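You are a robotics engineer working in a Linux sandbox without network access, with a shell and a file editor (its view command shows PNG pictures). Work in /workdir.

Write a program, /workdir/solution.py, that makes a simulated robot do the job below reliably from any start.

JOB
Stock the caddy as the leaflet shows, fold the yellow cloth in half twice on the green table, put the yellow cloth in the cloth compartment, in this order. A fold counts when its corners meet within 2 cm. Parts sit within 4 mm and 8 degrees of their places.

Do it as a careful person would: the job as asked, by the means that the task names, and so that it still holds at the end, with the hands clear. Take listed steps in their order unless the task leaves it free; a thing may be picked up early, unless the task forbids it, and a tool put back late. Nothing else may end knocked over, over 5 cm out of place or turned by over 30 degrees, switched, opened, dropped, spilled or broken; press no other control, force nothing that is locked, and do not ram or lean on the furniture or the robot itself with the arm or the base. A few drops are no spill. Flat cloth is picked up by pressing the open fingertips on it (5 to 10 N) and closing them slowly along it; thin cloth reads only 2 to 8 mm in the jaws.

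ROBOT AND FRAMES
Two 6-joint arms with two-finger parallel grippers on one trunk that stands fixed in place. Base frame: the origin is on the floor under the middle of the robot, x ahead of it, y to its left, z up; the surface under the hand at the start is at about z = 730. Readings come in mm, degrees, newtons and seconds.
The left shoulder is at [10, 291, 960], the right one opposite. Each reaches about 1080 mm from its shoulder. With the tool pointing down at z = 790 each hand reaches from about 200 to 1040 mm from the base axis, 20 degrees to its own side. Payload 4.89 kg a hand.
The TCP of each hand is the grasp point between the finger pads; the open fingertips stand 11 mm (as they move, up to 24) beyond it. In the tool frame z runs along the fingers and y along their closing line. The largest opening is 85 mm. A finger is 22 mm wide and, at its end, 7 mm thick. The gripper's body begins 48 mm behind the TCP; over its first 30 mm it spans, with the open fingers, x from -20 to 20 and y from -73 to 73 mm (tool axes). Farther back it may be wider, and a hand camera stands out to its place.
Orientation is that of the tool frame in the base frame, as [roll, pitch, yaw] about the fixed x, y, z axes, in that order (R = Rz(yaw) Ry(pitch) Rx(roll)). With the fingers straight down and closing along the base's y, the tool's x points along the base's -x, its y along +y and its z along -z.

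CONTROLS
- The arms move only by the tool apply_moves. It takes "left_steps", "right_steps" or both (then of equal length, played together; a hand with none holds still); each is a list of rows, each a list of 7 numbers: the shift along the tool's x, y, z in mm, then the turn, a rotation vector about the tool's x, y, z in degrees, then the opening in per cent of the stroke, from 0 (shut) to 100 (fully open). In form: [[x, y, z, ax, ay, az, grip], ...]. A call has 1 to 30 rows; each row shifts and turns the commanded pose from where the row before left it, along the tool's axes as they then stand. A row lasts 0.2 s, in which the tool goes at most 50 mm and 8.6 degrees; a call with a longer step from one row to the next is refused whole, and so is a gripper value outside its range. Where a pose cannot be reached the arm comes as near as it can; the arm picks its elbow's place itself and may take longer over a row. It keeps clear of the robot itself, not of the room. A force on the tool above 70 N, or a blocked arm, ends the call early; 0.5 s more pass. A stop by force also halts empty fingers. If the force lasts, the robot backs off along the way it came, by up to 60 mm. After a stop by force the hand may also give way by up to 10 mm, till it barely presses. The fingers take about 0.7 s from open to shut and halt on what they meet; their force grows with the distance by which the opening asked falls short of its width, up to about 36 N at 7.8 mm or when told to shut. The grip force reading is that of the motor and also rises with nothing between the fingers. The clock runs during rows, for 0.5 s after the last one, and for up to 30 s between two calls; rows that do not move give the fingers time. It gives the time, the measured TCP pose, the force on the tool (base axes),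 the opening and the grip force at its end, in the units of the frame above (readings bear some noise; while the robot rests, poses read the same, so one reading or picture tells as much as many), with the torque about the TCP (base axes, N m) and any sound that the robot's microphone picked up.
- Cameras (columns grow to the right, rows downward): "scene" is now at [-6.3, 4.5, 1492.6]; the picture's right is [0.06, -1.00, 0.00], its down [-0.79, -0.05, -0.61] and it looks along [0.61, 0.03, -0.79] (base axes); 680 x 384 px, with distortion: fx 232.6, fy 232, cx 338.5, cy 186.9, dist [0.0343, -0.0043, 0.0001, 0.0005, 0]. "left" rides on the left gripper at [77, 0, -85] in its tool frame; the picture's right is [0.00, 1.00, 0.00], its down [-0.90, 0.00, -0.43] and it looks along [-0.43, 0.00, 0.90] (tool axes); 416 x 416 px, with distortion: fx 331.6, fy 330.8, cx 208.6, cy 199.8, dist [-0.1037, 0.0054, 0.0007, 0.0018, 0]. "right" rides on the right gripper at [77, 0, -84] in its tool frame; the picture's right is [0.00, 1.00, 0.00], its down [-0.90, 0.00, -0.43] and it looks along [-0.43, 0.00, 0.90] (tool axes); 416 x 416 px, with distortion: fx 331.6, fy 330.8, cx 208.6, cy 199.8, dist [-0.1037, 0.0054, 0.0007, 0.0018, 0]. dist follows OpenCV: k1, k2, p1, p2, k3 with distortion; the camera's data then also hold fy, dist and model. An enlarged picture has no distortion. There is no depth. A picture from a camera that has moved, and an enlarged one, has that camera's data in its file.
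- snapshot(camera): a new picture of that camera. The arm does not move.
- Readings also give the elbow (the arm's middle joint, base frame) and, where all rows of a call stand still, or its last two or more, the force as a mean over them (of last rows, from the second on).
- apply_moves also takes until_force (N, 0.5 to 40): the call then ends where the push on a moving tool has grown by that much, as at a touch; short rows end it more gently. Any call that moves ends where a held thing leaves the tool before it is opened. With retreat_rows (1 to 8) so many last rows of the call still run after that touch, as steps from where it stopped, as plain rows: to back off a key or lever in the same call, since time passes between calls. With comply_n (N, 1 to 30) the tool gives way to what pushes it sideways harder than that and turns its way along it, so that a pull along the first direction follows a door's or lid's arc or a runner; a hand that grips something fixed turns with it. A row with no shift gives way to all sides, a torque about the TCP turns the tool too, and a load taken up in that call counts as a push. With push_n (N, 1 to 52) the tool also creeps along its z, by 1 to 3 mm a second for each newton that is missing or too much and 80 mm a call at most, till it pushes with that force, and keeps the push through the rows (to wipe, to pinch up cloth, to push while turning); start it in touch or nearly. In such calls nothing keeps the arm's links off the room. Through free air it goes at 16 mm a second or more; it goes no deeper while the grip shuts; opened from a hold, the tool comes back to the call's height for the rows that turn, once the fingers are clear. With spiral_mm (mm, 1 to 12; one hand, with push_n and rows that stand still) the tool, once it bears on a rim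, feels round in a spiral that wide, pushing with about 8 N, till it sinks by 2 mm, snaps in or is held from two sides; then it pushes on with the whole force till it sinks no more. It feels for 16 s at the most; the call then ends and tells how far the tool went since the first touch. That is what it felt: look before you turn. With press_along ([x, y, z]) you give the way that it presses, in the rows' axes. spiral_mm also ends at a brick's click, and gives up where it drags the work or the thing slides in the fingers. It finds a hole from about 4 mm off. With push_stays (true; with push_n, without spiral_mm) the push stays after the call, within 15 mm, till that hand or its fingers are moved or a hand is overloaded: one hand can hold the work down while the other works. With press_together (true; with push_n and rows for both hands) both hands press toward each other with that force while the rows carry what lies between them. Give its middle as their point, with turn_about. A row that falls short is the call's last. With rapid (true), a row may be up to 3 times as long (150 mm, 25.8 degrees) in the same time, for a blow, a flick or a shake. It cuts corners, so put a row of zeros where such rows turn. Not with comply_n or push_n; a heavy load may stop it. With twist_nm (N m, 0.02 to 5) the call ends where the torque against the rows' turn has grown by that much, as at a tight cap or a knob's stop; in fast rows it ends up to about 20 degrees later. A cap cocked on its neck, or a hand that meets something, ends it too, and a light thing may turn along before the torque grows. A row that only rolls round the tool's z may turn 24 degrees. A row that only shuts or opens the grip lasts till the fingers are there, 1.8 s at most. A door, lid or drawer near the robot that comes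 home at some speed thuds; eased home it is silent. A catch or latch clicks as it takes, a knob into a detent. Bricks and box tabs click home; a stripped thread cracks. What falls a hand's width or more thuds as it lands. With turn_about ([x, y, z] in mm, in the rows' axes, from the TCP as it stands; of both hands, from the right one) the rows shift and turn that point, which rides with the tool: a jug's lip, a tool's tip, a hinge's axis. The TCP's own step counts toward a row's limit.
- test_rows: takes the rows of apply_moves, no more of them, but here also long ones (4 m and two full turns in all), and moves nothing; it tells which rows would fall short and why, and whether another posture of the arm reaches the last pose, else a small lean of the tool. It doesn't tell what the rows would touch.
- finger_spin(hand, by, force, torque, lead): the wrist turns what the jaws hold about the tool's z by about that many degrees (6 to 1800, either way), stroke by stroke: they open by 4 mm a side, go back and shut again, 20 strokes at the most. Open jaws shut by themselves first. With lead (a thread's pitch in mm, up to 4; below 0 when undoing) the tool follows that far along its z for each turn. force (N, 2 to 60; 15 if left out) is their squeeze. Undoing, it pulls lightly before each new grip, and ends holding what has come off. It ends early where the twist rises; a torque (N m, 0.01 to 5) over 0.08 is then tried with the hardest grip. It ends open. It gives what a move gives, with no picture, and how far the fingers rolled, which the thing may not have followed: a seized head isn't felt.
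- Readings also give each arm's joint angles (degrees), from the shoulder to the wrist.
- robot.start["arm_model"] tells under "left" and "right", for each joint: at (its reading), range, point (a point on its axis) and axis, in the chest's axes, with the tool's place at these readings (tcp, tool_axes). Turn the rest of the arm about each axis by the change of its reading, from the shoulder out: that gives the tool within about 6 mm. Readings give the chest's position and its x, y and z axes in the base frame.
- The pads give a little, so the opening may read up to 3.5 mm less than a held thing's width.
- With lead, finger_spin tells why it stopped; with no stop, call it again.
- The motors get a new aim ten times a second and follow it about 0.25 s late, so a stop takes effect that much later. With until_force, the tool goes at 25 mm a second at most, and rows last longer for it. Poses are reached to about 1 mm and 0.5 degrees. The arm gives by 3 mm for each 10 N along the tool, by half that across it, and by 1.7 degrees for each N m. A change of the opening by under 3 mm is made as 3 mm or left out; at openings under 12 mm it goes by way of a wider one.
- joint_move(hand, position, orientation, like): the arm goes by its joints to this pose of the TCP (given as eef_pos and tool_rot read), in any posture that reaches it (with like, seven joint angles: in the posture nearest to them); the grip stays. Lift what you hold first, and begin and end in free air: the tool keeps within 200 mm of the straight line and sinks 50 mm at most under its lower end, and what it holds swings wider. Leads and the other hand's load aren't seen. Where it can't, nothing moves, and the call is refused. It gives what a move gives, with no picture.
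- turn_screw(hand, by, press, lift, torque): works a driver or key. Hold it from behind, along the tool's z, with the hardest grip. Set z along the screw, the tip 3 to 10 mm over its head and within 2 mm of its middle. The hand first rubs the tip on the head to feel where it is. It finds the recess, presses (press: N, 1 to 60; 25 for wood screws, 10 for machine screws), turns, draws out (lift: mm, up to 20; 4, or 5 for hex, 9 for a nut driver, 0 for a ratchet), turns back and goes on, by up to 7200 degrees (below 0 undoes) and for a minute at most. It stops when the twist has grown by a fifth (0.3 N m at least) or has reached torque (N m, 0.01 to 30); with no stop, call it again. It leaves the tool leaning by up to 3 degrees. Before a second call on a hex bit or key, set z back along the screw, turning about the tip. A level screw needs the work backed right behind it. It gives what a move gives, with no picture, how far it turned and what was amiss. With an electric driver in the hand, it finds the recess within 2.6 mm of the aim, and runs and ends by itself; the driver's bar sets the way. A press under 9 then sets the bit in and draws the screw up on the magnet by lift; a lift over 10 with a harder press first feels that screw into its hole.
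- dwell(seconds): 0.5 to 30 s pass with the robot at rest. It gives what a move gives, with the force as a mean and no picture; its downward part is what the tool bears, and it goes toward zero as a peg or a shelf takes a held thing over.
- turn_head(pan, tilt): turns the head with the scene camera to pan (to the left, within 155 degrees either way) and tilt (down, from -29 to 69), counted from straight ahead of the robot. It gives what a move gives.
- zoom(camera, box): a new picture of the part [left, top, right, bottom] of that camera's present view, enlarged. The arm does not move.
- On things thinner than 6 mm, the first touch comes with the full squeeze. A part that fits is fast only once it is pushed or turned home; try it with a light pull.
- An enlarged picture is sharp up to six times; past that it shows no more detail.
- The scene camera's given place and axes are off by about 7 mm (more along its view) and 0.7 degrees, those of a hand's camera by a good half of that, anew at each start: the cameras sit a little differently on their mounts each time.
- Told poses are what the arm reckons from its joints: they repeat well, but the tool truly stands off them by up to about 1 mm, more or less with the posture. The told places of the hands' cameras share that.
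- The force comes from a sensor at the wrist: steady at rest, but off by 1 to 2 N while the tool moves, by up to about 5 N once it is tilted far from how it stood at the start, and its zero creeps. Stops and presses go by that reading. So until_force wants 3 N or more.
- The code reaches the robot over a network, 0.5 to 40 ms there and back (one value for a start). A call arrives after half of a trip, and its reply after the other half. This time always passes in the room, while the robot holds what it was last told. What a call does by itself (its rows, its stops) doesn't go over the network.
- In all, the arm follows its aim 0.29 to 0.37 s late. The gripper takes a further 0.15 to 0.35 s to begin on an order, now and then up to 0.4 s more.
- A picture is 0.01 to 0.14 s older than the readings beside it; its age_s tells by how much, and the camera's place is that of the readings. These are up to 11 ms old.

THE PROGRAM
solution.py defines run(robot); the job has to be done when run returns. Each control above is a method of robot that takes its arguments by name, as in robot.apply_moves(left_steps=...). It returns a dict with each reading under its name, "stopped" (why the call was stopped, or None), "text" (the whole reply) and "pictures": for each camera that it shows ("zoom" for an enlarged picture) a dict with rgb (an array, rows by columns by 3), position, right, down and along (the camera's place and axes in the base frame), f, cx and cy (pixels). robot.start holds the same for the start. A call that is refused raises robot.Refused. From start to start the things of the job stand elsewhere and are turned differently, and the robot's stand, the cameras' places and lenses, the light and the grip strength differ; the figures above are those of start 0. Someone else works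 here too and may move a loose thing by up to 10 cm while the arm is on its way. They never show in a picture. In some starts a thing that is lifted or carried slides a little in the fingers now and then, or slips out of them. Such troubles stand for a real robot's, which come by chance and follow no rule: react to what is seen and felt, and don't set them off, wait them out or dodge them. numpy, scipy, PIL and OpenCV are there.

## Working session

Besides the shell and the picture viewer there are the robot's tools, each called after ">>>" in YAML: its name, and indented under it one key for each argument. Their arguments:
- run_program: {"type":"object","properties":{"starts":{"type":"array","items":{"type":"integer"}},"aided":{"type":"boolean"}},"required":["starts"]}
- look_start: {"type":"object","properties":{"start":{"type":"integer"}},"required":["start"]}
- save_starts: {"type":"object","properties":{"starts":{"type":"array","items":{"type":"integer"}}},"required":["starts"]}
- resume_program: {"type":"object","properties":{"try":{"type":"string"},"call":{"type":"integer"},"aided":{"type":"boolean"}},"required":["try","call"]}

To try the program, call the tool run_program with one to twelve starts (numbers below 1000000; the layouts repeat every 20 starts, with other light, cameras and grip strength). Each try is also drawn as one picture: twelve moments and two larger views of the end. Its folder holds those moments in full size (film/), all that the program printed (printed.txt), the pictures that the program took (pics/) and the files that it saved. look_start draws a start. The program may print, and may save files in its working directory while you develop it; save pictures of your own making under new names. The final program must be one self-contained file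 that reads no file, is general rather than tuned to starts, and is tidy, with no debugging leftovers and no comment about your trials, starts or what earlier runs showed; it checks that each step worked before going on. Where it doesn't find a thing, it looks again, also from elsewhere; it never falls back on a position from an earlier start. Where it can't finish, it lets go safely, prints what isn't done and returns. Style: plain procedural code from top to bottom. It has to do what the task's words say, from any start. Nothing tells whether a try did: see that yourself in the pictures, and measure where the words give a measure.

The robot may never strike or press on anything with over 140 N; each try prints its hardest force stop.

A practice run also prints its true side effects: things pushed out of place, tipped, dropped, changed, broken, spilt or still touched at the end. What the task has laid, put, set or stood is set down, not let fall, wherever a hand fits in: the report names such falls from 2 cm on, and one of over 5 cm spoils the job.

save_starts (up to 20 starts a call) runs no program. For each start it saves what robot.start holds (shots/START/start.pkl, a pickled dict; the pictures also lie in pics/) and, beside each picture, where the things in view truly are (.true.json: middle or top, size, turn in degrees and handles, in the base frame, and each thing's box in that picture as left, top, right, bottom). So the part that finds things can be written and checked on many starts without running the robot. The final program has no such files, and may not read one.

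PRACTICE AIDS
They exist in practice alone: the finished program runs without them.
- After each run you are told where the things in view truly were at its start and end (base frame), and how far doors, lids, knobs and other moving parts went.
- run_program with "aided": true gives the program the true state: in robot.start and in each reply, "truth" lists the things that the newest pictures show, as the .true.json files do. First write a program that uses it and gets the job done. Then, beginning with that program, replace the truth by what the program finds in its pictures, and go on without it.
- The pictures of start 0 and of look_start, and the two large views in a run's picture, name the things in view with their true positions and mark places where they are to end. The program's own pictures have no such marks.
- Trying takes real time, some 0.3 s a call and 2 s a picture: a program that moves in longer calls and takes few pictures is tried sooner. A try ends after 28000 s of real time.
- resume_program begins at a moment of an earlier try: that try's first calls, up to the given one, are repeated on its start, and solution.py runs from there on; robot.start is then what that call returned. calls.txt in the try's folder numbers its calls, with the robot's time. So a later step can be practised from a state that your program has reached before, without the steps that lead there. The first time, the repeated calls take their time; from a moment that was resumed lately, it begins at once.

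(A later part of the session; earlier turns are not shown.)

```bash
cd /workdir && wc -l src/*.py && cat src/f_cloth.py
```

```text
  123 src/a_head.py
  221 src/b_move.py
   74 src/c_see.py
  266 src/d_find.py
  370 src/e_parts.py
  755 src/f_cloth.py
   34 src/z_run.py
 1843 total


# ---------------------------------------------------------------- seeing the cloth
# A cloth as seen is its outline and the points within it, both in x and y, and how far inside the outline
# the edges of its layers show.

def cloth_in(pic, around, half, step, z):
    """The largest yellow patch over the green table within a square, taken to lie at this height."""
    near, right, left = S['table']
    points = flat(around, TABLE + z) + grid(half, step).reshape(int(2 * half / step) + 1, -1, 3)
    pixels = project(pic, points)
    tint = sample(pic['rgb'][..., 0].astype(np.float32) - pic['rgb'][..., 2], pixels)
    mask = ((sample(coloured(pic, 'yellow'), pixels) > 0.5) & (tint > 0.45 * cv2.dilate(tint, np.ones((7, 7)))) &
            (points[..., 0] > near - 60) & (points[..., 1] > right) & (points[..., 1] < left)).astype(np.uint8)
    contour = max(cv2.findContours(mask, cv2.RETR_EXTERNAL, cv2.CHAIN_APPROX_NONE)[0], key=cv2.contourArea, default=None)
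    if contour is None or cv2.contourArea(contour) * step ** 2 < 5000:
        return None
    filled = cv2.fillPoly(np.zeros_like(mask), [contour], 1)
    shade = np.log(cv2.GaussianBlur(sample(pic['rgb'][..., 0].astype(np.float32), pixels), (0, 0), 0.8) + 5)
    edges = cv2.morphologyEx(shade, cv2.MORPH_GRADIENT, np.ones((3, 3))) > 0.1
    depths = np.sort(cv2.distanceTransform(filled, cv2.DIST_L2, 5) * edges, axis=None)
    return points[contour[:, 0, 1], contour[:, 0, 0], :2], points[filled > 0][:, :2], step * depths[-6]


def cloth_from_head():
    for hand in HANDS:
        park(hand)
    for pan, tilt in ((10, 52), (35, 48), (-20, 48)):
        call('turn_head', pan=pan, tilt=tilt)
        cloth = cloth_in(head_picture(), (S['table'][0] + 300, np.mean(S['table'][1:])), 600, 4, 10)
        if cloth:
            return cloth[1].mean(0)
    raise RuntimeError("the yellow cloth wasn't found")


def look_down(point, distance):
    """The left hand's picture from above a point, with the right arm out of the way."""
    poses = [view(flat(point, TABLE), down(0, lean), distance) for lean in range(-12, 40, 6)]
    pose = next((pose for pose in poses if reachable('left', *pose)), poses[-1])
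    raised = {hand: (lifted(hand, 190), S['aim'][hand][1]) for hand in HANDS}
    goals = {'left': pose, 'right': (np.array([min(point[0], 600), min(point[1] - 330, raised['right'][0][1]), TABLE + 260]), down())}
    ways = {hand: route(hand, raised[hand], goals[hand]) for hand in HANDS}
    if not move({hand: [raised[hand], ways[hand][0], (*goals[hand], 85)] for hand in HANDS}, wait=1):
        go('right', *goals['right'])
        go('left', *pose, 85, wait=1)
    return snapshot('left')


def look_at_cloth(around=None, z=2):
    """The whole cloth as seen from above, beginning with a look around a place or at the free table."""
    around = work_area() + [22, 10] if around is None else around
    for attempt in range(6):
        around = cloth_from_head() if around is None else around
        pic = look_down(around, 490 + 30 * attempt)
        cloth = cloth_in(pic, around, 330, 1, z)
        if cloth:
            u, v = project(pic, np.insert(cloth[0], 2, TABLE + z, axis=1)).T
            clear_of_fingers = (v < 242) | (abs(u - pic['cx']) < 98)
            if clear_of_fingers.all() and min(u.min(), v.min()) > 5 and max(u.max(), v.max()) < 410:
                return cloth
        around = cloth and (cloth[0].min(0) + cloth[0].max(0)) / 2
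    raise RuntimeError("the yellow cloth wasn't seen whole")


def find_table_edge():
    """Note where the green top begins, as the left hand's camera sees it from above."""
    near, right, left = S['table']
    pic = look_down(work_area() - [60, 0], 490)
    offsets = grid(40, 1).reshape(81, 81, 3) * [1, 5, 0]
    green = sample(coloured(pic, 'table'), project(pic, offsets + [near, work_area()[1], TABLE])).mean(1)
    if green.max() > 0.2 and green[0] < green.max() / 2:
        S['table'] = (near + offsets[np.argmax(green > green.max() / 2), 0, 0], right, left)


def openness(cloth):
    return len(cloth[1]) / CLOTH ** 2


def wedge(cloth, point, reach):
    """The direction in which the cloth lies from a point of its outline, and the angle that it fills there."""
    offsets = cloth[1][abs(cloth[1][:, 0] - point[0]) < reach] - point
    offsets = offsets[np.hypot(*offsets.T) < reach]
    return unit(offsets.mean(0)), 360 * len(offsets) / (np.pi * reach ** 2)


def bluntness(cloth, point):
    """How much blunter than a cloth's corner the outline is at a point."""
    return (max(0, wedge(cloth, point, 16)[1] - 106) + max(0, wedge(cloth, point, 40)[1] - 100)) / 20


def square_corner(cloth, tip, along):
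    """Whether a tip is a flat corner with one of its edges in this direction."""
    inward, angle = wedge(cloth, tip, 45)
    return 78 < angle < 108 and 0.55 < inward @ along < 0.83


def tips(cloth):
    """The points where the outline juts out."""
    outline, found = cloth[0], []
    bends = cv2.approxPolyDP(outline.astype(np.float32)[:, None], 4, True)[:, 0].astype(float)
    for point in sorted(bends, key=lambda point: wedge(cloth, point, 40)[1]):
        inward, angle = wedge(cloth, point, 40)
        if angle < 155 and all(norm(point - other) > 22 for other in found):
            close = outline[np.hypot(*(outline - point).T) < 14]
            found.append(close[np.argmin(close @ inward)])
    return found


def extremes(cloth, turned=0):
    """The outermost points of a four-sided cloth that lies turned by about this much: near right, far right,
    far left and near left."""
    angle = turned + wrap(cv2.minAreaRect(cloth[0].astype(np.float32))[2] - turned, 90)
    return np.array([cloth[0][np.argmax(cloth[0] @ way(angle + a))] for a in (-135, -45, 45, 135)])


def corners_of(cloth, turned=0):
    """Where its sides meet, in the same order."""
    ends, lines = extremes(cloth, turned), []
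    for a, b in zip(ends, np.roll(ends, -1, 0)):
        length = max(norm(b - a), 1)
        share, off = ((cloth[0] - a) @ way(heading(b - a) + square) / length for square in (0, 90))
        side = (abs(share - 0.5) < 0.4) & (abs(off) < 0.2)
        slope, start = np.polyfit(share[side], off[side], 1) if side.sum() > 20 else (0, 0)
        normal = way(heading(b - a) + 90 + np.degrees(slope))
        lines.append([*normal, normal @ (a + start * length * normal)])
    return np.array([np.linalg.lstsq(pair[:, :2], pair[:, 2], rcond=None)[0] for pair in np.stack([np.roll(lines, 1, 0), lines], 1)])


def sides_of(corners):
    """The lengths of the right, the far, the left and the near side."""
    return np.hypot(*(corners - np.roll(corners, -1, 0)).T)


def missing(cloth, corners):
    """By how much the outline falls short of each corner."""
    return np.array([((corner - cloth[0]) @ unit(corner - corners.mean(0))).min() for corner in corners])


def four_sided(cloth):
    corners = corners_of(cloth)
    return openness(cloth) > 0.68 and 185 < sides_of(corners).min() and sides_of(corners).max() < 300


def faults(cloth):
    """How far each corner of a nearly open cloth is from lying flat. Up to 1 is as good as flat.
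    Short sides are mostly put down to the far hem, which was held last."""
    ends = extremes(cloth)
    shapes = [max(abs(wedge(cloth, end, 16)[1] - 104) / 22, abs(wedge(cloth, end, 40)[1] - 95) / 14, norm(end - corner) / 7)
              for end, corner in zip(ends, corners_of(cloth))]
    short = np.maximum(0, CLOTH - 4 - sides_of(ends))
    return shapes + (short + np.roll(short, 1)) / [40, 18, 18, 40]


def skew(cloth):
    """How far the far edge is shifted to the left of the near one, measured against the right and the left side."""
    ends = extremes(cloth)
    return (norm(ends[2] - ends[0]) - norm(ends[3] - ends[1])) / np.sqrt(2)


def cloth_end(cloth, point, outward):
    """A point near the outline, moved along a direction to where the cloth ends."""
    along, aside = ((cloth[0] - point) @ way(heading(outward) + square) for square in (0, 90))
    return point + outward * along[(abs(aside) < 12) & (abs(along) < 40)].max(initial=-40)


def folded(cloth, times, allowance):
    """Whether the cloth has the shape of one folded once or twice, with no layer standing out or turned back."""
    corners = corners_of(cloth, FOLD_HEADING - 180)
    excess = sides_of(corners) - np.array([3 - times, 1, 3 - times, 1]) * CLOTH / 2
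    return (-10 - allowance < excess.min() and excess.max() < 4.5 + allowance and missing(cloth, corners).max() < 7.5 + allowance and
            abs(openness(cloth) - 0.5 ** times) < 0.022 + allowance / 400 and cloth[2] < 20 + allowance)


# ---------------------------------------------------------------- handling the cloth

def work_area():
    """The middle of the free place beside the caddy."""
    wall = in_caddy(grid(1, 2) * [*CADDY_HALF, 0])[:, 1].max()
    return np.array([S['table'][0] + 170, wall + 200])


def fingertips_at(spot, z, R, opening=0):
    """The hand's pose that brings the lowest edge of the fingertips to a height over a spot of the table."""
    edge = -11 * np.sign(R[2, 0]) * min(1, abs(R[2, 0]) / 0.1)
    lower_finger = max(0, abs(R[2, 1]) - 0.07) * (opening / 2 + 5)
    return flat(spot, TABLE + z + lower_finger) - R @ [edge, 0, finger_length(opening)], R


def stretched_to(hand, spot, z, R):
    """The same for shut fingers, which lean away from the shoulder or toward it as far as the arm's reach needs."""
    away = spot - shoulder(hand)[:2]
    for angle in range(0, 46, 3):
        A = tipped(away, angle if norm(away) > 600 else -angle) @ R
        p = flat(spot, TABLE + z) - A[:, 2] * finger_length(0)
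        if STRETCH[0] + 5 < stretch_and_roll(hand, p, A)[0] < STRETCH[1] - 5:
            break
    return p, A


def fingertips(hand):
    p, R = S['aim'][hand]
    return p + R[:, 2] * finger_length(0)


def leans_for(hand, spot, yaw, opening):
    """The leans with which a hand can press both fingertips on a spot, the least first."""
    points, leans = hand_points(opening), []
    for lean in (0, 12, -12, 22, -22, 32, -32) if spot[0] > S['table'][0] + 5 else ():
        poses = [fingertips_at(spot, z, down(yaw, lean), opening) for z in (0, 60)]
        if all(reachable(hand, *pose) for pose in poses) and clearance(poses[0][0] + points @ poses[0][1].T) > 10:
            leans.append(lean)
    return leans


def press(spots, newtons, floor, evenly):
    """Set each hand's fingertips gently on its spot, on a floor of this height, with about this force.
    To press evenly, the hands rock till both their fingers bear alike."""
    free = {hand: (force(hand)[2], torque(hand)) for hand in spots}
    heights = {hand: floor + np.array([4.5, 2, 1.3 - newtons / 3.3]) for hand in spots}
    turned = {hand: S['aim'][hand][1] for hand in spots}
    axes = {hand: np.cross(R[:, 1], UP) * evenly for hand, R in turned.items()}
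    for hand in spots:
        S['aim'][hand] = (measured(hand)[0], turned[hand])
    for attempt in range(5):
        move({hand: [fingertips_at(spot, z, turned[hand], width(hand)) for z in heights[hand]] for hand, spot in spots.items()},
             step=10, wait=1)
        lack = {hand: newtons - force(hand)[2] + free[hand][0] for hand in spots}
        lopsided = {hand: (torque(hand) - free[hand][1]) @ axes[hand] for hand in spots}
        if max(map(abs, lack.values())) < 2 and max(map(abs, lopsided.values())) < 0.06:
            break
        heights = {hand: heights[hand][-1:] - np.clip(lack[hand] / 3.3, -3, 3) for hand in spots}
        turned = {hand: turn(3 * np.clip(lopsided[hand], -0.2, 0.2) * axes[hand]) @ turned[hand] for hand in spots}


def slide_fingers(shifts, first, last, rise, pace=6, ease=2):
    """Open or shut the fingers along the cloth while each hand moves by its shift, then raise the hands.
    They ease off where they are nearly shut, and go on when a ridge gives way between them."""
    openings = [*np.linspace(first, max(last, 12), int(abs(last - first) / pace) + 1)[1:], last, last, last]
    ways = {}
    for hand, shift in shifts.items():
        p, R = S['aim'][hand]
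        ways[hand] = [(p + shift * (opening - first) / (last - first) + UP * np.interp(opening, (12, 24), (ease, 0)) -
                       0.85 * (finger_length(opening) - finger_length(first)) * R[:, 2], R, opening) for opening in openings]
        ways[hand].append((ways[hand][-1][0] + UP * rise, R, last))
    for attempt in range(3):
        if move(ways) or last > first or 'held thing' not in str(S['reply']['stopped']):
            break
        ways = {hand: [station for station in ways[hand] if station[2] < max(map(width, ways)) + 3] for hand in ways}


def approach(hand, spot, R, opening):
    """The stations that bring the fingertips just over a spot."""
    above = stretched_to(hand, spot, 140, R)
    return [route(hand, S['aim'][hand], above)[0], (*above, opening)] + [fingertips_at(spot, z, R, opening) for z in (60, 20)]


def touch(grips, opening, newtons, floor=0, evenly=False):
    """Press each hand's fingertips on its spot, turned as given. Tells whether the hands got there."""
    arrived = move({hand: approach(hand, *grip[:2], opening) for hand, grip in grips.items()}, wait=1)
    if arrived:
        press({hand: grip[0] for hand, grip in grips.items()}, newtons, floor, evenly)
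    return arrived


def holding(hands):
    return all(0.9 < width(hand) < 20 for hand in hands)


def pinch(grips, opening, newtons=6, pace=6, floor=0, ease=2, evenly=False):
    """Pinch up the cloth, shifting the hands while the fingers shut. Tells whether every hand holds cloth."""
    if touch(grips, opening, newtons, floor, evenly):
        slide_fingers({hand: flat(grip[2]) for hand, grip in grips.items()}, opening, 0, 8, pace, ease)
    return holding(grips)


def let_go(hands):
    """Open the hands and raise them. Cloth that they hold in the air is first lowered onto the free table."""
    if any(holding([hand]) and fingertips(hand)[2] > TABLE + 40 for hand in hands):
        shift = flat(work_area() + [0, 20]) - flat(np.mean([fingertips(hand) for hand in hands], 0))
        move({hand: [(lifted(hand, 190),), (lifted(hand, 190) + shift,)] for hand in hands}, wait=1)
        move({hand: [(shifted(hand, UP * (TABLE + 25 - fingertips(hand)[2])),)] for hand in hands}, until_force=8)
    move({hand: [(None, None, max(42, width(hand))), (None,), (None,), (None,), (lifted(hand, 90),)] for hand in hands})


def line_held():
    """The line between both hands' fingertips: each hand's rotation against it, its span, middle and heading."""
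    left, right = (fingertips(hand)[:2] for hand in HANDS)
    angle = 90 + wrap(heading(left - right) - 90)
    return {hand: spin(-angle) @ S['aim'][hand][1] for hand in HANDS}, norm(left - right), (left + right) / 2, angle


def holding_at(holds, span, centre, z, angle=90, tilt=np.eye(3)):
< truncated lines 302-491 >
...tep=4, until_force=3)
            holds, span = upright(holds), line_held()[1] - 5
            spots = {hand: end + [0, SIDE[hand] * span / 2] for hand in HANDS}
            turned = {hand: setting_down(hand, spots[hand] + [48, 0], spin(90) @ holds[hand]) for hand in HANDS}
            laying = [holding_at(holds, span, start + [x, 0], z) for x, z in ((5, 90), (70, 60))]
            laying += [{hand: fingertips_at(spots[hand] + [x, 0], z, turned[hand]) for hand in HANDS} for x, z in ((-30, 40), (0, 7))]
            if carry_cloth(laying, step=30):
                unroll(spots, turned, way(0), 5)
                return [spot + [40, 0] for spot in spots.values()]
        places = [fingertips(hand)[:2] for hand in HANDS]
    let_go(HANDS)
    return places


def square_up(cloth):
    """Draw a skewed cloth square: press on the ends of its short diagonal and slide the hands apart.
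    Tells whether the hands got there."""
    ends = extremes(cloth)[[3, 1] if skew(cloth) > 0 else [2, 0]]
    along = unit(ends[0] - ends[1])
    spots = {hand: end - SIDE[hand] * 48 * along for hand, end in zip(HANDS, ends)}
    grips = {hand: (spot, setting_down(hand, spot, down(heading(spot - shoulder(hand)[:2])))) for hand, spot in spots.items()}
    arrived = touch(grips, 32, 5)
    if arrived:
        move({hand: [(shifted(hand, SIDE[hand] * flat(along) * (2.3 + 0.38 * abs(skew(cloth)))),)] for hand in HANDS}, step=3)
    move({hand: [(lifted(hand, 90),)] for hand in HANDS})
    return arrived


def middle_grips(cloth):
    """How both hands can pinch the ends of a spread cloth's middle line, or None if it lies out of their reach."""
    corners = corners_of(cloth)
    along = unit(corners[2:].sum(0) - corners[:2].sum(0))
    spots, yaw = {'left': corners[2:].mean(0) - 16 * along, 'right': corners[:2].mean(0) + 16 * along}, heading(along) - 180
    if all(leans_for(hand, spot, yaw, 44) for hand, spot in spots.items()):
        return {hand: (spot, leaning(hand, [spot], yaw, 0, 6 * SIDE[hand]), (0, 0)) for hand, spot in spots.items()}
    return None


def smooth(cloth, limit):
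    """Iron a nearly open cloth and draw it square while that helps. Gives the cloth and whether it then lies flat."""
    before, pulls = np.inf, 0
    while four_sided(cloth) and openness(cloth) > 0.8 and sides_of(corners_of(cloth)).min() > 222 and middle_grips(cloth):
        corners, fault = corners_of(cloth), faults(cloth)
        excess = np.maximum(fault - 0.85, 0).sum()
        if missing(cloth, corners).max() < 7 * limit and abs(skew(cloth)) > 4 * max(limit, fault.max()) and pulls < 4:
            pulls += 1 if square_up(cloth) else 4
        elif 0.15 < excess < 0.7 * before:
            before = excess
            for k in np.flatnonzero(fault > max(0.9, 0.55 * fault.max())):
                iron(corners[k], unit(corners.mean(0) - corners[k]))
        else:
            return cloth, fault.max() < limit and abs(skew(cloth)) < 7 * limit
        cloth = look_at_cloth()
    return cloth, False


def spread(cloth):
    """Work the cloth until it lies flat and square, and give it as it then lies."""
    used, best, idle = [], 0, 0
    for attempt in range(30):
        cloth, lies_flat = smooth(cloth, 1.25 + 0.05 * max(0, attempt - 6))
        if lies_flat:
            return cloth
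        best, idle = max(best, openness(cloth)), 0 if openness(cloth) > best + 0.04 else idle + 1
        plan = idle < 3 + 3 * (best > 0.75) and best_edge(cloth, used)
        if plan:
            used = stretch_edge(*plan)
        else:
            used, best = drag_out(cloth, used), 0
        cloth = look_at_cloth()
    raise RuntimeError("the yellow cloth didn't come to lie flat")


# ---------------------------------------------------------------- folding the cloth

def first_fold(cloth):
    """Lift the cloth by its middle line and lay it down doubled, with the crease toward the robot's right.
    The way down sweeps the hems back along the table and then keeps the cloth taut."""
    if not pinch(middle_grips(cloth), 38, 9, evenly=True):
        return let_go(HANDS)
    holds, span, centre, angle = line_held()
    ahead = way(FOLD_HEADING + 90)
    path = ((154, 140, 0), (142, 114, 0), (86, 106, 0), (48, 80, 0), (16, 41, 21), (0, 12, 35))
    for end in (work_area() - [x, 0] for x in range(22, 63, 10)):
        stations = [holding_at(upright(holds), span - 3, end - back * ahead, z, FOLD_HEADING, tipped(-ahead, lean)) for back, z, lean in path]
        if reachable('right', *stations[0]['right']):
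            break
    if not (carry_cloth([holding_at(holds, span - 3, centre, 150, angle), stations[0]], step=30, wait=2) and
            carry_cloth(stations[1:], step=18, wait=1)):
        return let_go(HANDS)
    move({hand: [(shifted(hand, UP * 4), None, 16), (None,), (None,), (shifted(hand, flat(36 * ahead, 24)),),
                 (shifted(hand, flat(36 * ahead, 120)),)] for hand in HANDS}, step=20)


def leaning(hand, spots, yaw, first, step):
    """The rotation with the least lean, from the first on, with which a hand reaches each of these spots."""
    for lean in range(first, 41 * np.sign(step), step):
        if all(reachable(hand, *fingertips_at(spot, 0, down(yaw, lean))) for spot in spots):
            break
    return down(yaw, lean)


def second_fold(strip):
    """Lay the doubled cloth's far end on its near end. One finger of each hand stands on the cloth while the other
    rolls the end up against it; the right hand leans aside to leave room."""
    corners = corners_of(strip, FOLD_HEADING - 180)
    angle = heading(corners[3] - corners[2]) - 90
    across, ahead = way(angle), way(angle + 90)
    ends = {'left': corners[2] - 24 * across, 'right': corners[1] + 12 * across}
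    spots = {hand: cloth_end(strip, end, -ahead) + 18 * ahead for hand, end in ends.items()}
    goals = {hand: cloth_end(strip, end + CLOTH * ahead, ahead) - 40 * ahead + 3 * across for hand, end in ends.items()}
    for aside in (28, 32, 36):
        turned = {hand: leaning(hand, [spots[hand], goals[hand]], angle + flip, lean, 6)
                  for hand, flip, lean in (('left', -180, 0), ('right', 0, aside))}
        if lines_apart(*(arm_line(hand, *fingertips_at(goals[hand], 10, tipped(-ahead, 15) @ turned[hand])) for hand in HANDS)):
            break
    tilted = {hand: tipped(ahead, 4) @ turned[hand] for hand in HANDS}
    if touch({hand: (spots[hand], tilted[hand]) for hand in HANDS}, 50, 10, 2.3):
        slide_fingers({hand: flat(25 * ahead, -1.7) for hand in HANDS}, 50, 0, 0, ease=1)
    arc = ((0, 10, 0), (0.2, 55, 4.5), (0.45, 86, 12), (0.7, 68, 15), (0.9, 32, 15), (1, 11, 15))
    stations = [{hand: fingertips_at((1 - share) * (spots[hand] + 25 * ahead) + share * goals[hand], z, tipped(-ahead, lean) @ turned[hand])
                 for hand in HANDS} for share, z, lean in arc]
    if holding(HANDS) and carry_cloth(stations, step=18, wait=1):
        unroll(goals, tilted, ahead, 11)
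    else:
        let_go(HANDS)


def loose_corner(quarter, outward):
    """The corner of the twice folded cloth that lies most in a direction, and the direction of its diagonal."""
    corners = corners_of(quarter, FOLD_HEADING)
    k = np.argmax(corners @ outward)
    return corners[k], unit(corners[k] - corners[k - 2])


def wipe_corners(quarter):
    """Hold the twice folded cloth down with the right hand while the left one wipes its loose corners flat."""
    corner, outward = loose_corner(quarter, way(FOLD_HEADING - 45))
    along = way(heading(outward) + 8)
    spots = {'left': corner - 55 * along, 'right': corner - 140 * outward}
    turned = {'left': leaning('left', [spots['left'], corner], heading(along) - 180, 6, 6),
              'right': leaning('right', [spots['right']], heading(outward) - 25, 32, 4)}
    if touch({hand: (spots[hand], turned[hand]) for hand in HANDS}, 12, 4, 6):
        wipe = [(shifted('left', flat(x * along, z)),) for x, z in ((0, 0), (45, 0), (75, -3))]
        move({'left': wipe, 'right': [(shifted('right', -3 * UP),)] * 3}, step=7)
    move({hand: [(lifted(hand, 110),)] for hand in HANDS})


# ---------------------------------------------------------------- putting the cloth away
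# The folded cloth is slid till its loose corners stand out over the table's near edge, and is taken there by its faces.

def scooping(place, z, opening, lean):
    """The left hand's station that has its lower fingertip at a place and height, with the fingers slanting ahead."""
    R = tipped(way(0), 35) @ down(90, lean)
    return flat(place, TABLE + z) - R @ [0, opening / 2, finger_length(opening)], R, opening


def stowing(length, lean):
    """The places, heights and rotations through which the left hand lays the cloth into the compartment, from where
    it hangs by this length over one corner to where its loose corners lie in the opposite one."""
    outward = way(S['caddy'][2] + 45)
    end = in_caddy(COMPARTMENT)[:2] + (length - 100) * outward
    start = end - (length - 2) * outward + 12 * way(S['caddy'][2])
    path = ((0, length + 6, 0), (0.12, length - 10, 0), (0.42, 0.76 * length, 6), (0.72, 0.45 * length, 14),
            (0.92, 0.18 * length, 20), (1, 8 + lean / 6, 20))
    return [(start + share * (end - start), CADDY_FLOOR + z, tipped(-outward, slant) @ down(S['caddy'][2] - 45, lean))
            for share, z, slant in path]


def scoop_lean(y):
    """The least lean with which the left hand can scoop this far to the left and then reach the compartment."""
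    for lean in range(0, 31, 6):
        poses = [scooping((S['table'][0] - 50, y), z, 85, lean)[:2] for z in (-24, 30, 110)]
        poses += [(flat(place, TABLE + z) - R[:, 2] * finger_length(0), R) for place, z, R in stowing(160, lean)]
        if all(reachable('left', *pose) for pose in poses):
            break
    return lean


def slide_to_edge(quarter, outward):
    """Press on the folded cloth, turn its loose corners toward the robot and slide them out over the table's edge.
    Gives the place where it then lies."""
    corner, outward = loose_corner(quarter, outward)
    spot, yaw = corner - 88 * outward, heading(outward) - 90
    least = work_area()[1] - 70
    goal = np.array([S['table'][0] - 31 + ((quarter[0] - spot) @ outward).max(), min(np.arange(max(spot[1], least + 1), least, -10), key=lambda y: scoop_lean(y + 10))])
    turning = np.array([max(spot[0], S['table'][0] + 150), goal[1]]) if abs(wrap(yaw - 90)) > 20 else goal
    stations = ((spot, yaw), (turning, yaw), (turning, 90), (goal, 90))
    lean = next((lean for lean in (0, 10, -10, 20, -20) if
                 all(reachable('left', *fingertips_at(place, 5, down(angle, lean), 76)) for place, angle in stations)), 0)
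    if touch({'left': (spot, down(yaw, lean))}, 76, 5, 7):
        offset = (S['aim']['left'][0] - flat(spot)) @ down(yaw, lean)
        move({'left': [(flat(place) + down(angle, lean) @ offset, down(angle, lean)) for place, angle in stations[1:]]}, step=14, wait=1)
    go('left', lifted('left', 90))
    return goal


def scoop(tip, lean):
    """Take the overhanging corners with one finger above them and one that comes up from well below, under any that
    droop. Tells whether the layers lie flat between the fingers; if they don't, they are let go again."""
    near = S['table'][0]
    rise = (tip[0] - near + 20) / 0.82
    above = [scooping((tip[0] + x, tip[1]), z, 85, lean) for x, z in ((-20, 120), (-20, 30), (-6, -20))]
    under = [scooping((near + x, tip[1]), z, 85, lean) for x, z in ((rise - 10, -34), (rise, -34), (rise / 2 - 3, -10), (-2, 7))]
    if move({'left': [route('left', S['aim']['left'], above[0][:2])[0]] + above}, wait=1) and move({'left': under}, step=6, wait=1):
        slide_fingers({'left': 39.5 * under[0][1][:, 1]}, 85, 0, 0, 9, 0)
        if 2 < width('left') < 7:
            return True
        slide_fingers({'left': -39.5 * under[0][1][:, 1]}, 0, 85, 0, 9, 0)
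    move({'left': under[::-1] + above[::-1]}, step=15)
    return False


def lay_in_compartment(grip, length, lean):
    """Lift the scooped cloth from the place of its grip, lay it into the compartment and pat its loose corners down."""
    laying, outward = stowing(length, lean), way(S['caddy'][2] + 45)
    (start, _, R), (end, _, slanted) = laying[0], laying[-1]
    lift = [(grip + [x, 0], z, tipped(way(0), slant) @ down(90, lean)) for x, z, slant in ((15, 45, 35), (65, 125, 17), (130, length + 80, 0))]
    hang = lift + [(start + [30, 110], length + 100, down(0, lean)), (start, length + 60, R), laying[0]]
    for stations, step in ((hang, 25), (laying[1:], 16)):
        if not carry_cloth([{'left': stretched_to('left', *station)} for station in stations], step=step, wait=3):
            return let_go(['left'])
    away = [stretched_to('left', end + x * outward, z, A) for x, z, A in ((20, 32, slanted), (32, 60, R), (20, 120, R))]
    move({'left': [(shifted('left', UP * 3), None, 20), (None,), (None,)] + away}, step=10)
    spot = end + 18 * outward
    touch({'left': (spot, setting_down('left', spot, R))}, 0, 8, CADDY_FLOOR + 6)
    go('left', lifted('left', 120))


def look_at_caddy():
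    for x, distance in ((-30, 330), (30, 420)):
        if refind_caddy(look_down(in_caddy([x, 0, 0]), distance)) is not None:
            break


def put_away(quarter):
    """Take the folded cloth from the table to the compartment. Gives the cloth as it then lies."""
    outward = way(FOLD_HEADING - 45)
    look_at_caddy()
    park('right')
    for attempt in range(3):
        quarter, outward = look_at_cloth(slide_to_edge(quarter, outward) + [40, 0], 6), way(180)
        if not folded(quarter, 2, 10):
            break
        near, xs = S['table'][0], quarter[0][:, 0]
        tip = np.array([xs.min(), quarter[0][xs < xs.min() + 25, 1].mean()])
        if 23 < near - tip[0] < 38 and scoop(tip, scoop_lean(tip[1])):
            lay_in_compartment(np.array([near - 1, tip[1]]), xs.max() - near + 1, scoop_lean(tip[1]))
            look_at_caddy()
            return look_at_cloth(in_caddy(COMPARTMENT)[:2], CADDY_FLOOR + 8)
    return look_at_cloth(quarter[1].mean(0))


def fold_and_stow():
    """Spread the cloth, fold it twice and put it away, checking each step. After a bad one it is spread anew."""
    find_table_edge()
    cloth = look_at_cloth()
    for allowance in (0, 0, 1, 1, 2, 3, 5, 8):
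        first_fold(spread(cloth))
        cloth = look_at_cloth(work_area(), 4)
        if not folded(cloth, 1, allowance + 1):
            continue
        second_fold(cloth)
        cloth = look_at_cloth(work_area() + [-20, 90], 8)
        if not folded(cloth, 2, allowance + 8):
            continue
        wipe_corners(cloth)
        cloth = look_at_cloth(cloth[1].mean(0), 8)
        if not folded(cloth, 2, allowance):
            continue
        cloth = put_away(cloth)
        if folded(cloth, 2, allowance + 1) and in_compartment(cloth[0], 3).all():
            return
    raise RuntimeError("the yellow cloth didn't come out neatly folded")
```

```bash
cd /workdir && cat dev/syn.py && cat src/z_run.py && cat dev/r_cyc.py dev/r_flat.py dev/chooks.py
```

```text
import sys; sys.path.insert(0,'/workdir/dev'); from mock import *
os.makedirs('/tmp/mock',exist_ok=True); os.chdir('/tmp/mock'); G={}; exec(open('/workdir/solution.py').read(),G); globals().update({k:v for k,v in G.items() if k[:2]!='__'})
CAD={0:(603,-140),1:(653,-90),2:(603,-90),5:(703,-40),8:(553,-190),9:(753,-140),10:(703,-190),11:(553,-40),13:(753,10),15:(553,10),16:(653,-40),18:(753,-40)}
def poly(c,w,h,a):
    P=np.array([[-w,-h],[w,-h],[w,h],[-w,h]])/2; P=P@spin(a)[:2,:2].T+c
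    o=np.vstack([np.linspace(p,q,int(norm(p-q)),endpoint=False) for p,q in zip(P,np.roll(P,-1,0))])
    g=np.stack(np.meshgrid(np.arange(-w/2,w/2),np.arange(-h/2,h/2)),-1).reshape(-1,2)@spin(a)[:2,:2].T+c
    return o,g,0
def setup(L):
    global m,worst
    m=Mock(L,[]); begin(m); c=CAD[L]; lf={'centre':np.array([c[0]+244,c[1]+110])}; ang=0
    S.update(caddy=np.array([*c,0.]),table=(c[0]-195,c[1]-394,c[1]+730),leaflet=(flat(lf['centre'][:2]-way(ang)*50,730),ang))
    for n in PARTS: S['parts'][n]=holder_pose(n); S['stocked'].append(n)
    am=m.apply_moves
    def f(**kw):
        n=max(len(v) for k,v in kw.items() if 'steps' in k)
        for i in range(n):
            r=am(**{k:v[i:i+1] for k,v in kw.items() if 'steps' in k}); sr=[stretch_and_roll(h,*m.P[h]) for h in HANDS]; a,b=(arm_line(h,*m.P[h]) for h in HANDS)
            for h in HANDS:
                r[h+'_ft_force']=[0,0,max(0,733-(m.P[h][0]+hand_points(int(r[h+'_width']))@m.P[h][1].T)[:,2].min())*3]
                if r[h+'_width']<=2: r[h+'_width']=3
            pts=[m.P[h][0]+hand_points(int(r[h+'_width']))@m.P[h][1].T for h in HANDS]
            worst[:]=[min(worst[0],np.linalg.norm(a[:,None]-b,axis=2).min()),min(worst[1],min(a for a,b in sr)),max(worst[2],max(a for a,b in sr)),max(worst[3],max(abs(b) for a,b in sr)),min(worst[4],min(clearance(p) for p in pts))]
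        return r
    m.apply_moves=f; G['snapshot']=lambda h:None; worst=[999,999,0,0,999]
    move({hand: [(PARKED[hand], down(), 85)] for hand in HANDS}, wait=1)
def step(tag,f):
    worst[:]=[999,999,0,0,999]; r=f(); a,s0,s1,ro,cl=worst
    bad=[f'{k}{int(v)}' for k,v,b in (('A',a,a<125),('near',s0,s0<172),('far',s1,s1>806),('roll',ro,ro>165),('C',cl,cl<8)) if b]
    if worst[0]==999: bad=['none']
    if bad: print(tag,*bad,end=' | ')
    return r
if __name__=='__main__':
  for L in map(int,sys.argv[1:]) if sys.argv[1:] else CAD:
    setup(L); W=work_area(); print('\n',L,end=': '); look=lambda p=W:step('look',lambda:look_down(p,490))
    look(W-[60,0]); end=lay_ends()[1]; C=poly(end-[94,0],274,274,0); look(W+[22,10])
    pl=best_edge(C,[end+[40,120],end+[40,-120]]); print('dir',pl[1].round(),end=' '); step('edge',lambda:stretch_edge(*pl)); look()
    for k in range(4): c=corners_of(C)[k]; step(f'iron{k}',lambda:iron(c,unit(C[1].mean(0)-c)))
    for s in (1,-1):
        look(); K=tuple(x+np.outer(x[:,0]-C[1].mean(0)[0],[0,s*.04]) for x in C[:2]); step(f'sq{s}',lambda:square_up(K))
    look(); step('f1',lambda:first_fold(C)); look()
    cr=W-[62 if L in(13,17,18) else 22,0]; st=poly(cr+68*way(42),274,137,132); step('f2',lambda:second_fold(st)); look(W+[-20,90])
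    q=poly(cr+68*way(42)+68*way(132),137,137,132); c,o=loose_corner(q,way(87)); step('ironq',lambda:iron(c,way(heading(o)+191),6)); look(q[1].mean(0))
    step('lookc',lambda:look_down(in_caddy([-30,0,0]),330)); step('park',lambda:park('right')); g=step('slide',lambda:slide_to_edge(q,way(87))); look(g+[40,0])
    le=scoop_lean(g[1]); print('dy',int(g[1]-q[1].mean(0)[1]),'lean',le,end=' '); tip=np.array([S['table'][0]-33,g[1]]); step('scoop',lambda:scoop(tip,le)); step('lay',lambda:lay_in_compartment(tip+[33,0],160,le))
    step('lookc',lambda:look_down(in_caddy([-30,0,0]),330)); look(in_caddy(COMPARTMENT)[:2]); step('clear',clear_hands)


# ---------------------------------------------------------------- the job

def begin(robot):
    S.clear()
    S.update({'robot': robot, 'reply': robot.start, 'parts': {}, 'stocked': [], 'dropped': set(), 'head shift': np.zeros(3),
              'mount': {hand: np.zeros(6) for hand in HANDS}, 'grip': {hand: 100.0 for hand in HANDS}})
    S['aim'] = {hand: measured(hand) for hand in HANDS}


def clear_hands():
    """Lower whatever is still held until it rests, let it go, and take both hands away."""
    S['aim'] = {hand: measured(hand) for hand in HANDS}
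    held = [hand for hand in HANDS if width(hand) > 0.85 * S['grip'][hand] + 0.9 and S['grip'][hand] < 60]
    if held:
        move({hand: [(shifted(hand, UP * (TABLE + 8 - fingertips(hand)[2])),)] for hand in held}, step=5, until_force=4)
        move({hand: [(None, None, width(hand) + 12), (None,), (None,), (None,)] for hand in held})
    for hand in HANDS:
        park(hand)


def run(robot):
    begin(robot)
    try:
        survey()
        for name in PARTS:
            stock(name)
        fold_and_stow()
        print('Done: the caddy is stocked, and the yellow cloth lies folded twice in its compartment.')
    except (RuntimeError, robot.Refused) as trouble:
        undone = [f'the {name} into its holder' for name in loose_parts()] + ['the yellow cloth folded and into its compartment']
        print(f'Stopped, because {trouble}. Not done: {"; ".join(undone)}.')
    clear_hands()

def _side(point,z):
    R=tipped(way(-90),40)@down(0,0)
    for lean in (0,10,20):
        p,A=view(flat(point,TABLE+z),tipped(way(-90),40)@down(0,lean),270)
        if reachable('left',p,A) and clearance(p+hand_points(85)@A.T)>15:
            travel('left',p,A,85); pic=snapshot('left'); _SD.append(({k:v for k,v in pic.items() if k in('rgb','position','right','down','along','f','fy','cx','cy','dist')},point,z,_corners(),_K[0])); _pk.dump(_SD,open('side.pkl','wb')); return
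_SD=[]
def run(robot):
    begin(robot)
    survey(); _stocked()
    find_table_edge(); S['cap']=400
    try:
        cloth=look_at_cloth()
        for k in range(9):
            c=spread(cloth); S['cap']=S['reply']['time']+190
            first_fold(c)
            cloth = look_at_cloth(work_area(), 4)
            if folded(cloth, 1, 1):
                second_fold(cloth)
                cloth = look_at_cloth(work_area() + [-20, 90], 8)
                if folded(cloth, 2, 12):
                    wipe_corners(cloth)
                    cloth = look_at_cloth(cloth[1].mean(0), 8)
                    _side(loose_corner(cloth,way(87))[0]-[0,20],6)
                    if folded(cloth, 2, 0):
                        cloth = put_away(cloth)
                        folded(cloth, 2, 1)
                        if in_compartment(cloth[1].mean(0)): _side(loose_corner(cloth,way(45))[0]-[14,14],12)
            if S['reply']['time']>300: break
            S['cap']=400
    except RuntimeError as e: print(e)
_lac=look_at_cloth
def _capped(*a):
    if S['reply']['time']>S['cap']: raise RuntimeError('dev cap')
    return _lac(*a)
look_at_cloth=_capped
def _note(n,show=lambda *a:()):
    g=globals()[n]
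    def w(*a,**k):
        log('NOTE',n,*show(*a)); return g(*a,**k)
    globals()[n]=w
_note('pinch_tips',lambda g,a:(S.get('var','')+('^' if a@way(heading(g['left'][0]-g['right'][0])-90)>0 else 'v'),''.join('t' if abs(norm(x[2])-10)<.1 else 'r' for x in g.values())))
_note('drag_out'); _note('let_go'); _note('square_up',lambda c:(skew(c),)); _note('wipe_corners'); _note('iron',lambda c,i,*f:(round(heading(-i)),))
_ff=first_fold
def first_fold(c):
    S['cap']=max(S['cap'],S['reply']['time']+175) if not S.get('flat') else S['cap']; S['flat']=True; log('FLAT',S['reply']['time'],_gaps(),skew(c)); _ff(c)
_fo=folded
def folded(c,times,allowance):
    r=_fo(c,times,allowance); C=corners_of(c,-48)
    log('FOLD',times,allowance,r,S['reply']['time'],'sides',sides_of(C),'miss',missing(c,C),openness(c),'seam',round(c[2]),'gaps',_gaps(),_rel() if times==2 else '',*([_corners().mean(0)-in_caddy(COMPARTMENT),c[1].mean(0)-in_caddy(COMPARTMENT)[:2]] if in_compartment(c[1].mean(0)) else []))
    return r or (S.get('lenient') and _fo(c,times,allowance+6))
_sc=scoop
def scoop(tip,lean):
    r=_sc(tip,lean); log('STOW scoop',r,tip,S['table'][0],lean,width('left'),_gaps()); return r
_fte=find_table_edge
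def find_table_edge():
    a=S['table'][0]; _fte(); log('NOTE table',a,S['table'][0],S['caddy'][0]-195); S['cap']=S['reply']['time']+330; S['lenient']=True

_call2=call
def call(control,**kw):
    r=_call2(control,**kw)
    if S.get('flat') and control=='apply_moves' and _corners() is not None: log('   C',(_corners()-[0,0,730]).round().astype(int).tolist())
    return r

# ======== cloth hooks
_ci=cloth_in; _K=[0]; _TAG=['']
def _corners():
    t=_T.get('yellow cloth'); return np.array(t['own_corners']) if t else None
def _gaps():
    O=_corners(); return [int(round(norm(O[i]-O[j]))) for i,j in((0,1),(1,2),(2,3),(3,0),(0,2),(1,3))] if O is not None else None
def cloth_in(pic,around,half,step,z):
    c=_ci(pic,around,half,step,z)
    if step==1 and c:
        _K[0]+=1; m=c[1].mean(0).round(); pts=flat(m,TABLE+z)+grid(230,1).reshape(461,461,3)[::-1,::-1]
        u=project(pic,pts).astype(np.float32); im=np.ascontiguousarray(cv2.remap(pic['rgb'],u[...,0],u[...,1],cv2.INTER_LINEAR)[...,::-1])
        px=lambda q:(int(230-(q[1]-m[1])),int(230-(q[0]-m[0])))
        for q in tips(c): cv2.circle(im,px(q),3,(0,0,255),1)
        O=_corners()
        for i,q in enumerate(O if O is not None else []): cv2.putText(im,str(i),(px(q)[0]-4,px(q)[1]+4),0,0.5,(255,0,0),1)
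        who=(_sys._getframe(2).f_back or _sys._getframe(2)).f_code.co_name[:7].strip('<>')
        cv2.imwrite(f'top{_K[0]:02d}_{who}.png',im)
        C=corners_of(c,-48 if abs(openness(c)-.5)<.06 and S.get('flat') else 0)
        log('LOOK',_K[0],who,'t',S['reply']['time'],'open',openness(c),'sides',sides_of(C),'miss',missing(c,C),'gaps',_gaps(),*(['faults',faults(c),'skew',skew(c)] if openness(c)>.75 else []))
        _PICS.append((who,c[0].astype(np.float32),O,S['table'],S['caddy'],_N[0])); _pk.dump(_PICS,open('looks.pkl','wb'))
    return c
_pinch=pinch
def pinch(grips,*a,**k):
    r=_pinch(grips,*a,**k); log('PINCH',_sys._getframe(1).f_code.co_name,r,*[(h[0],g[0],width(h),round(S['reply'][h+'_grasp_force'])) for h,g in grips.items()]); return r
def _stocked():
    for n in PARTS: S['parts'][n]=holder_pose(n); S['stocked'].append(n)
def _rel(): 
    O=_corners(); return (O-O.mean(0)).round().astype(int).tolist()
```

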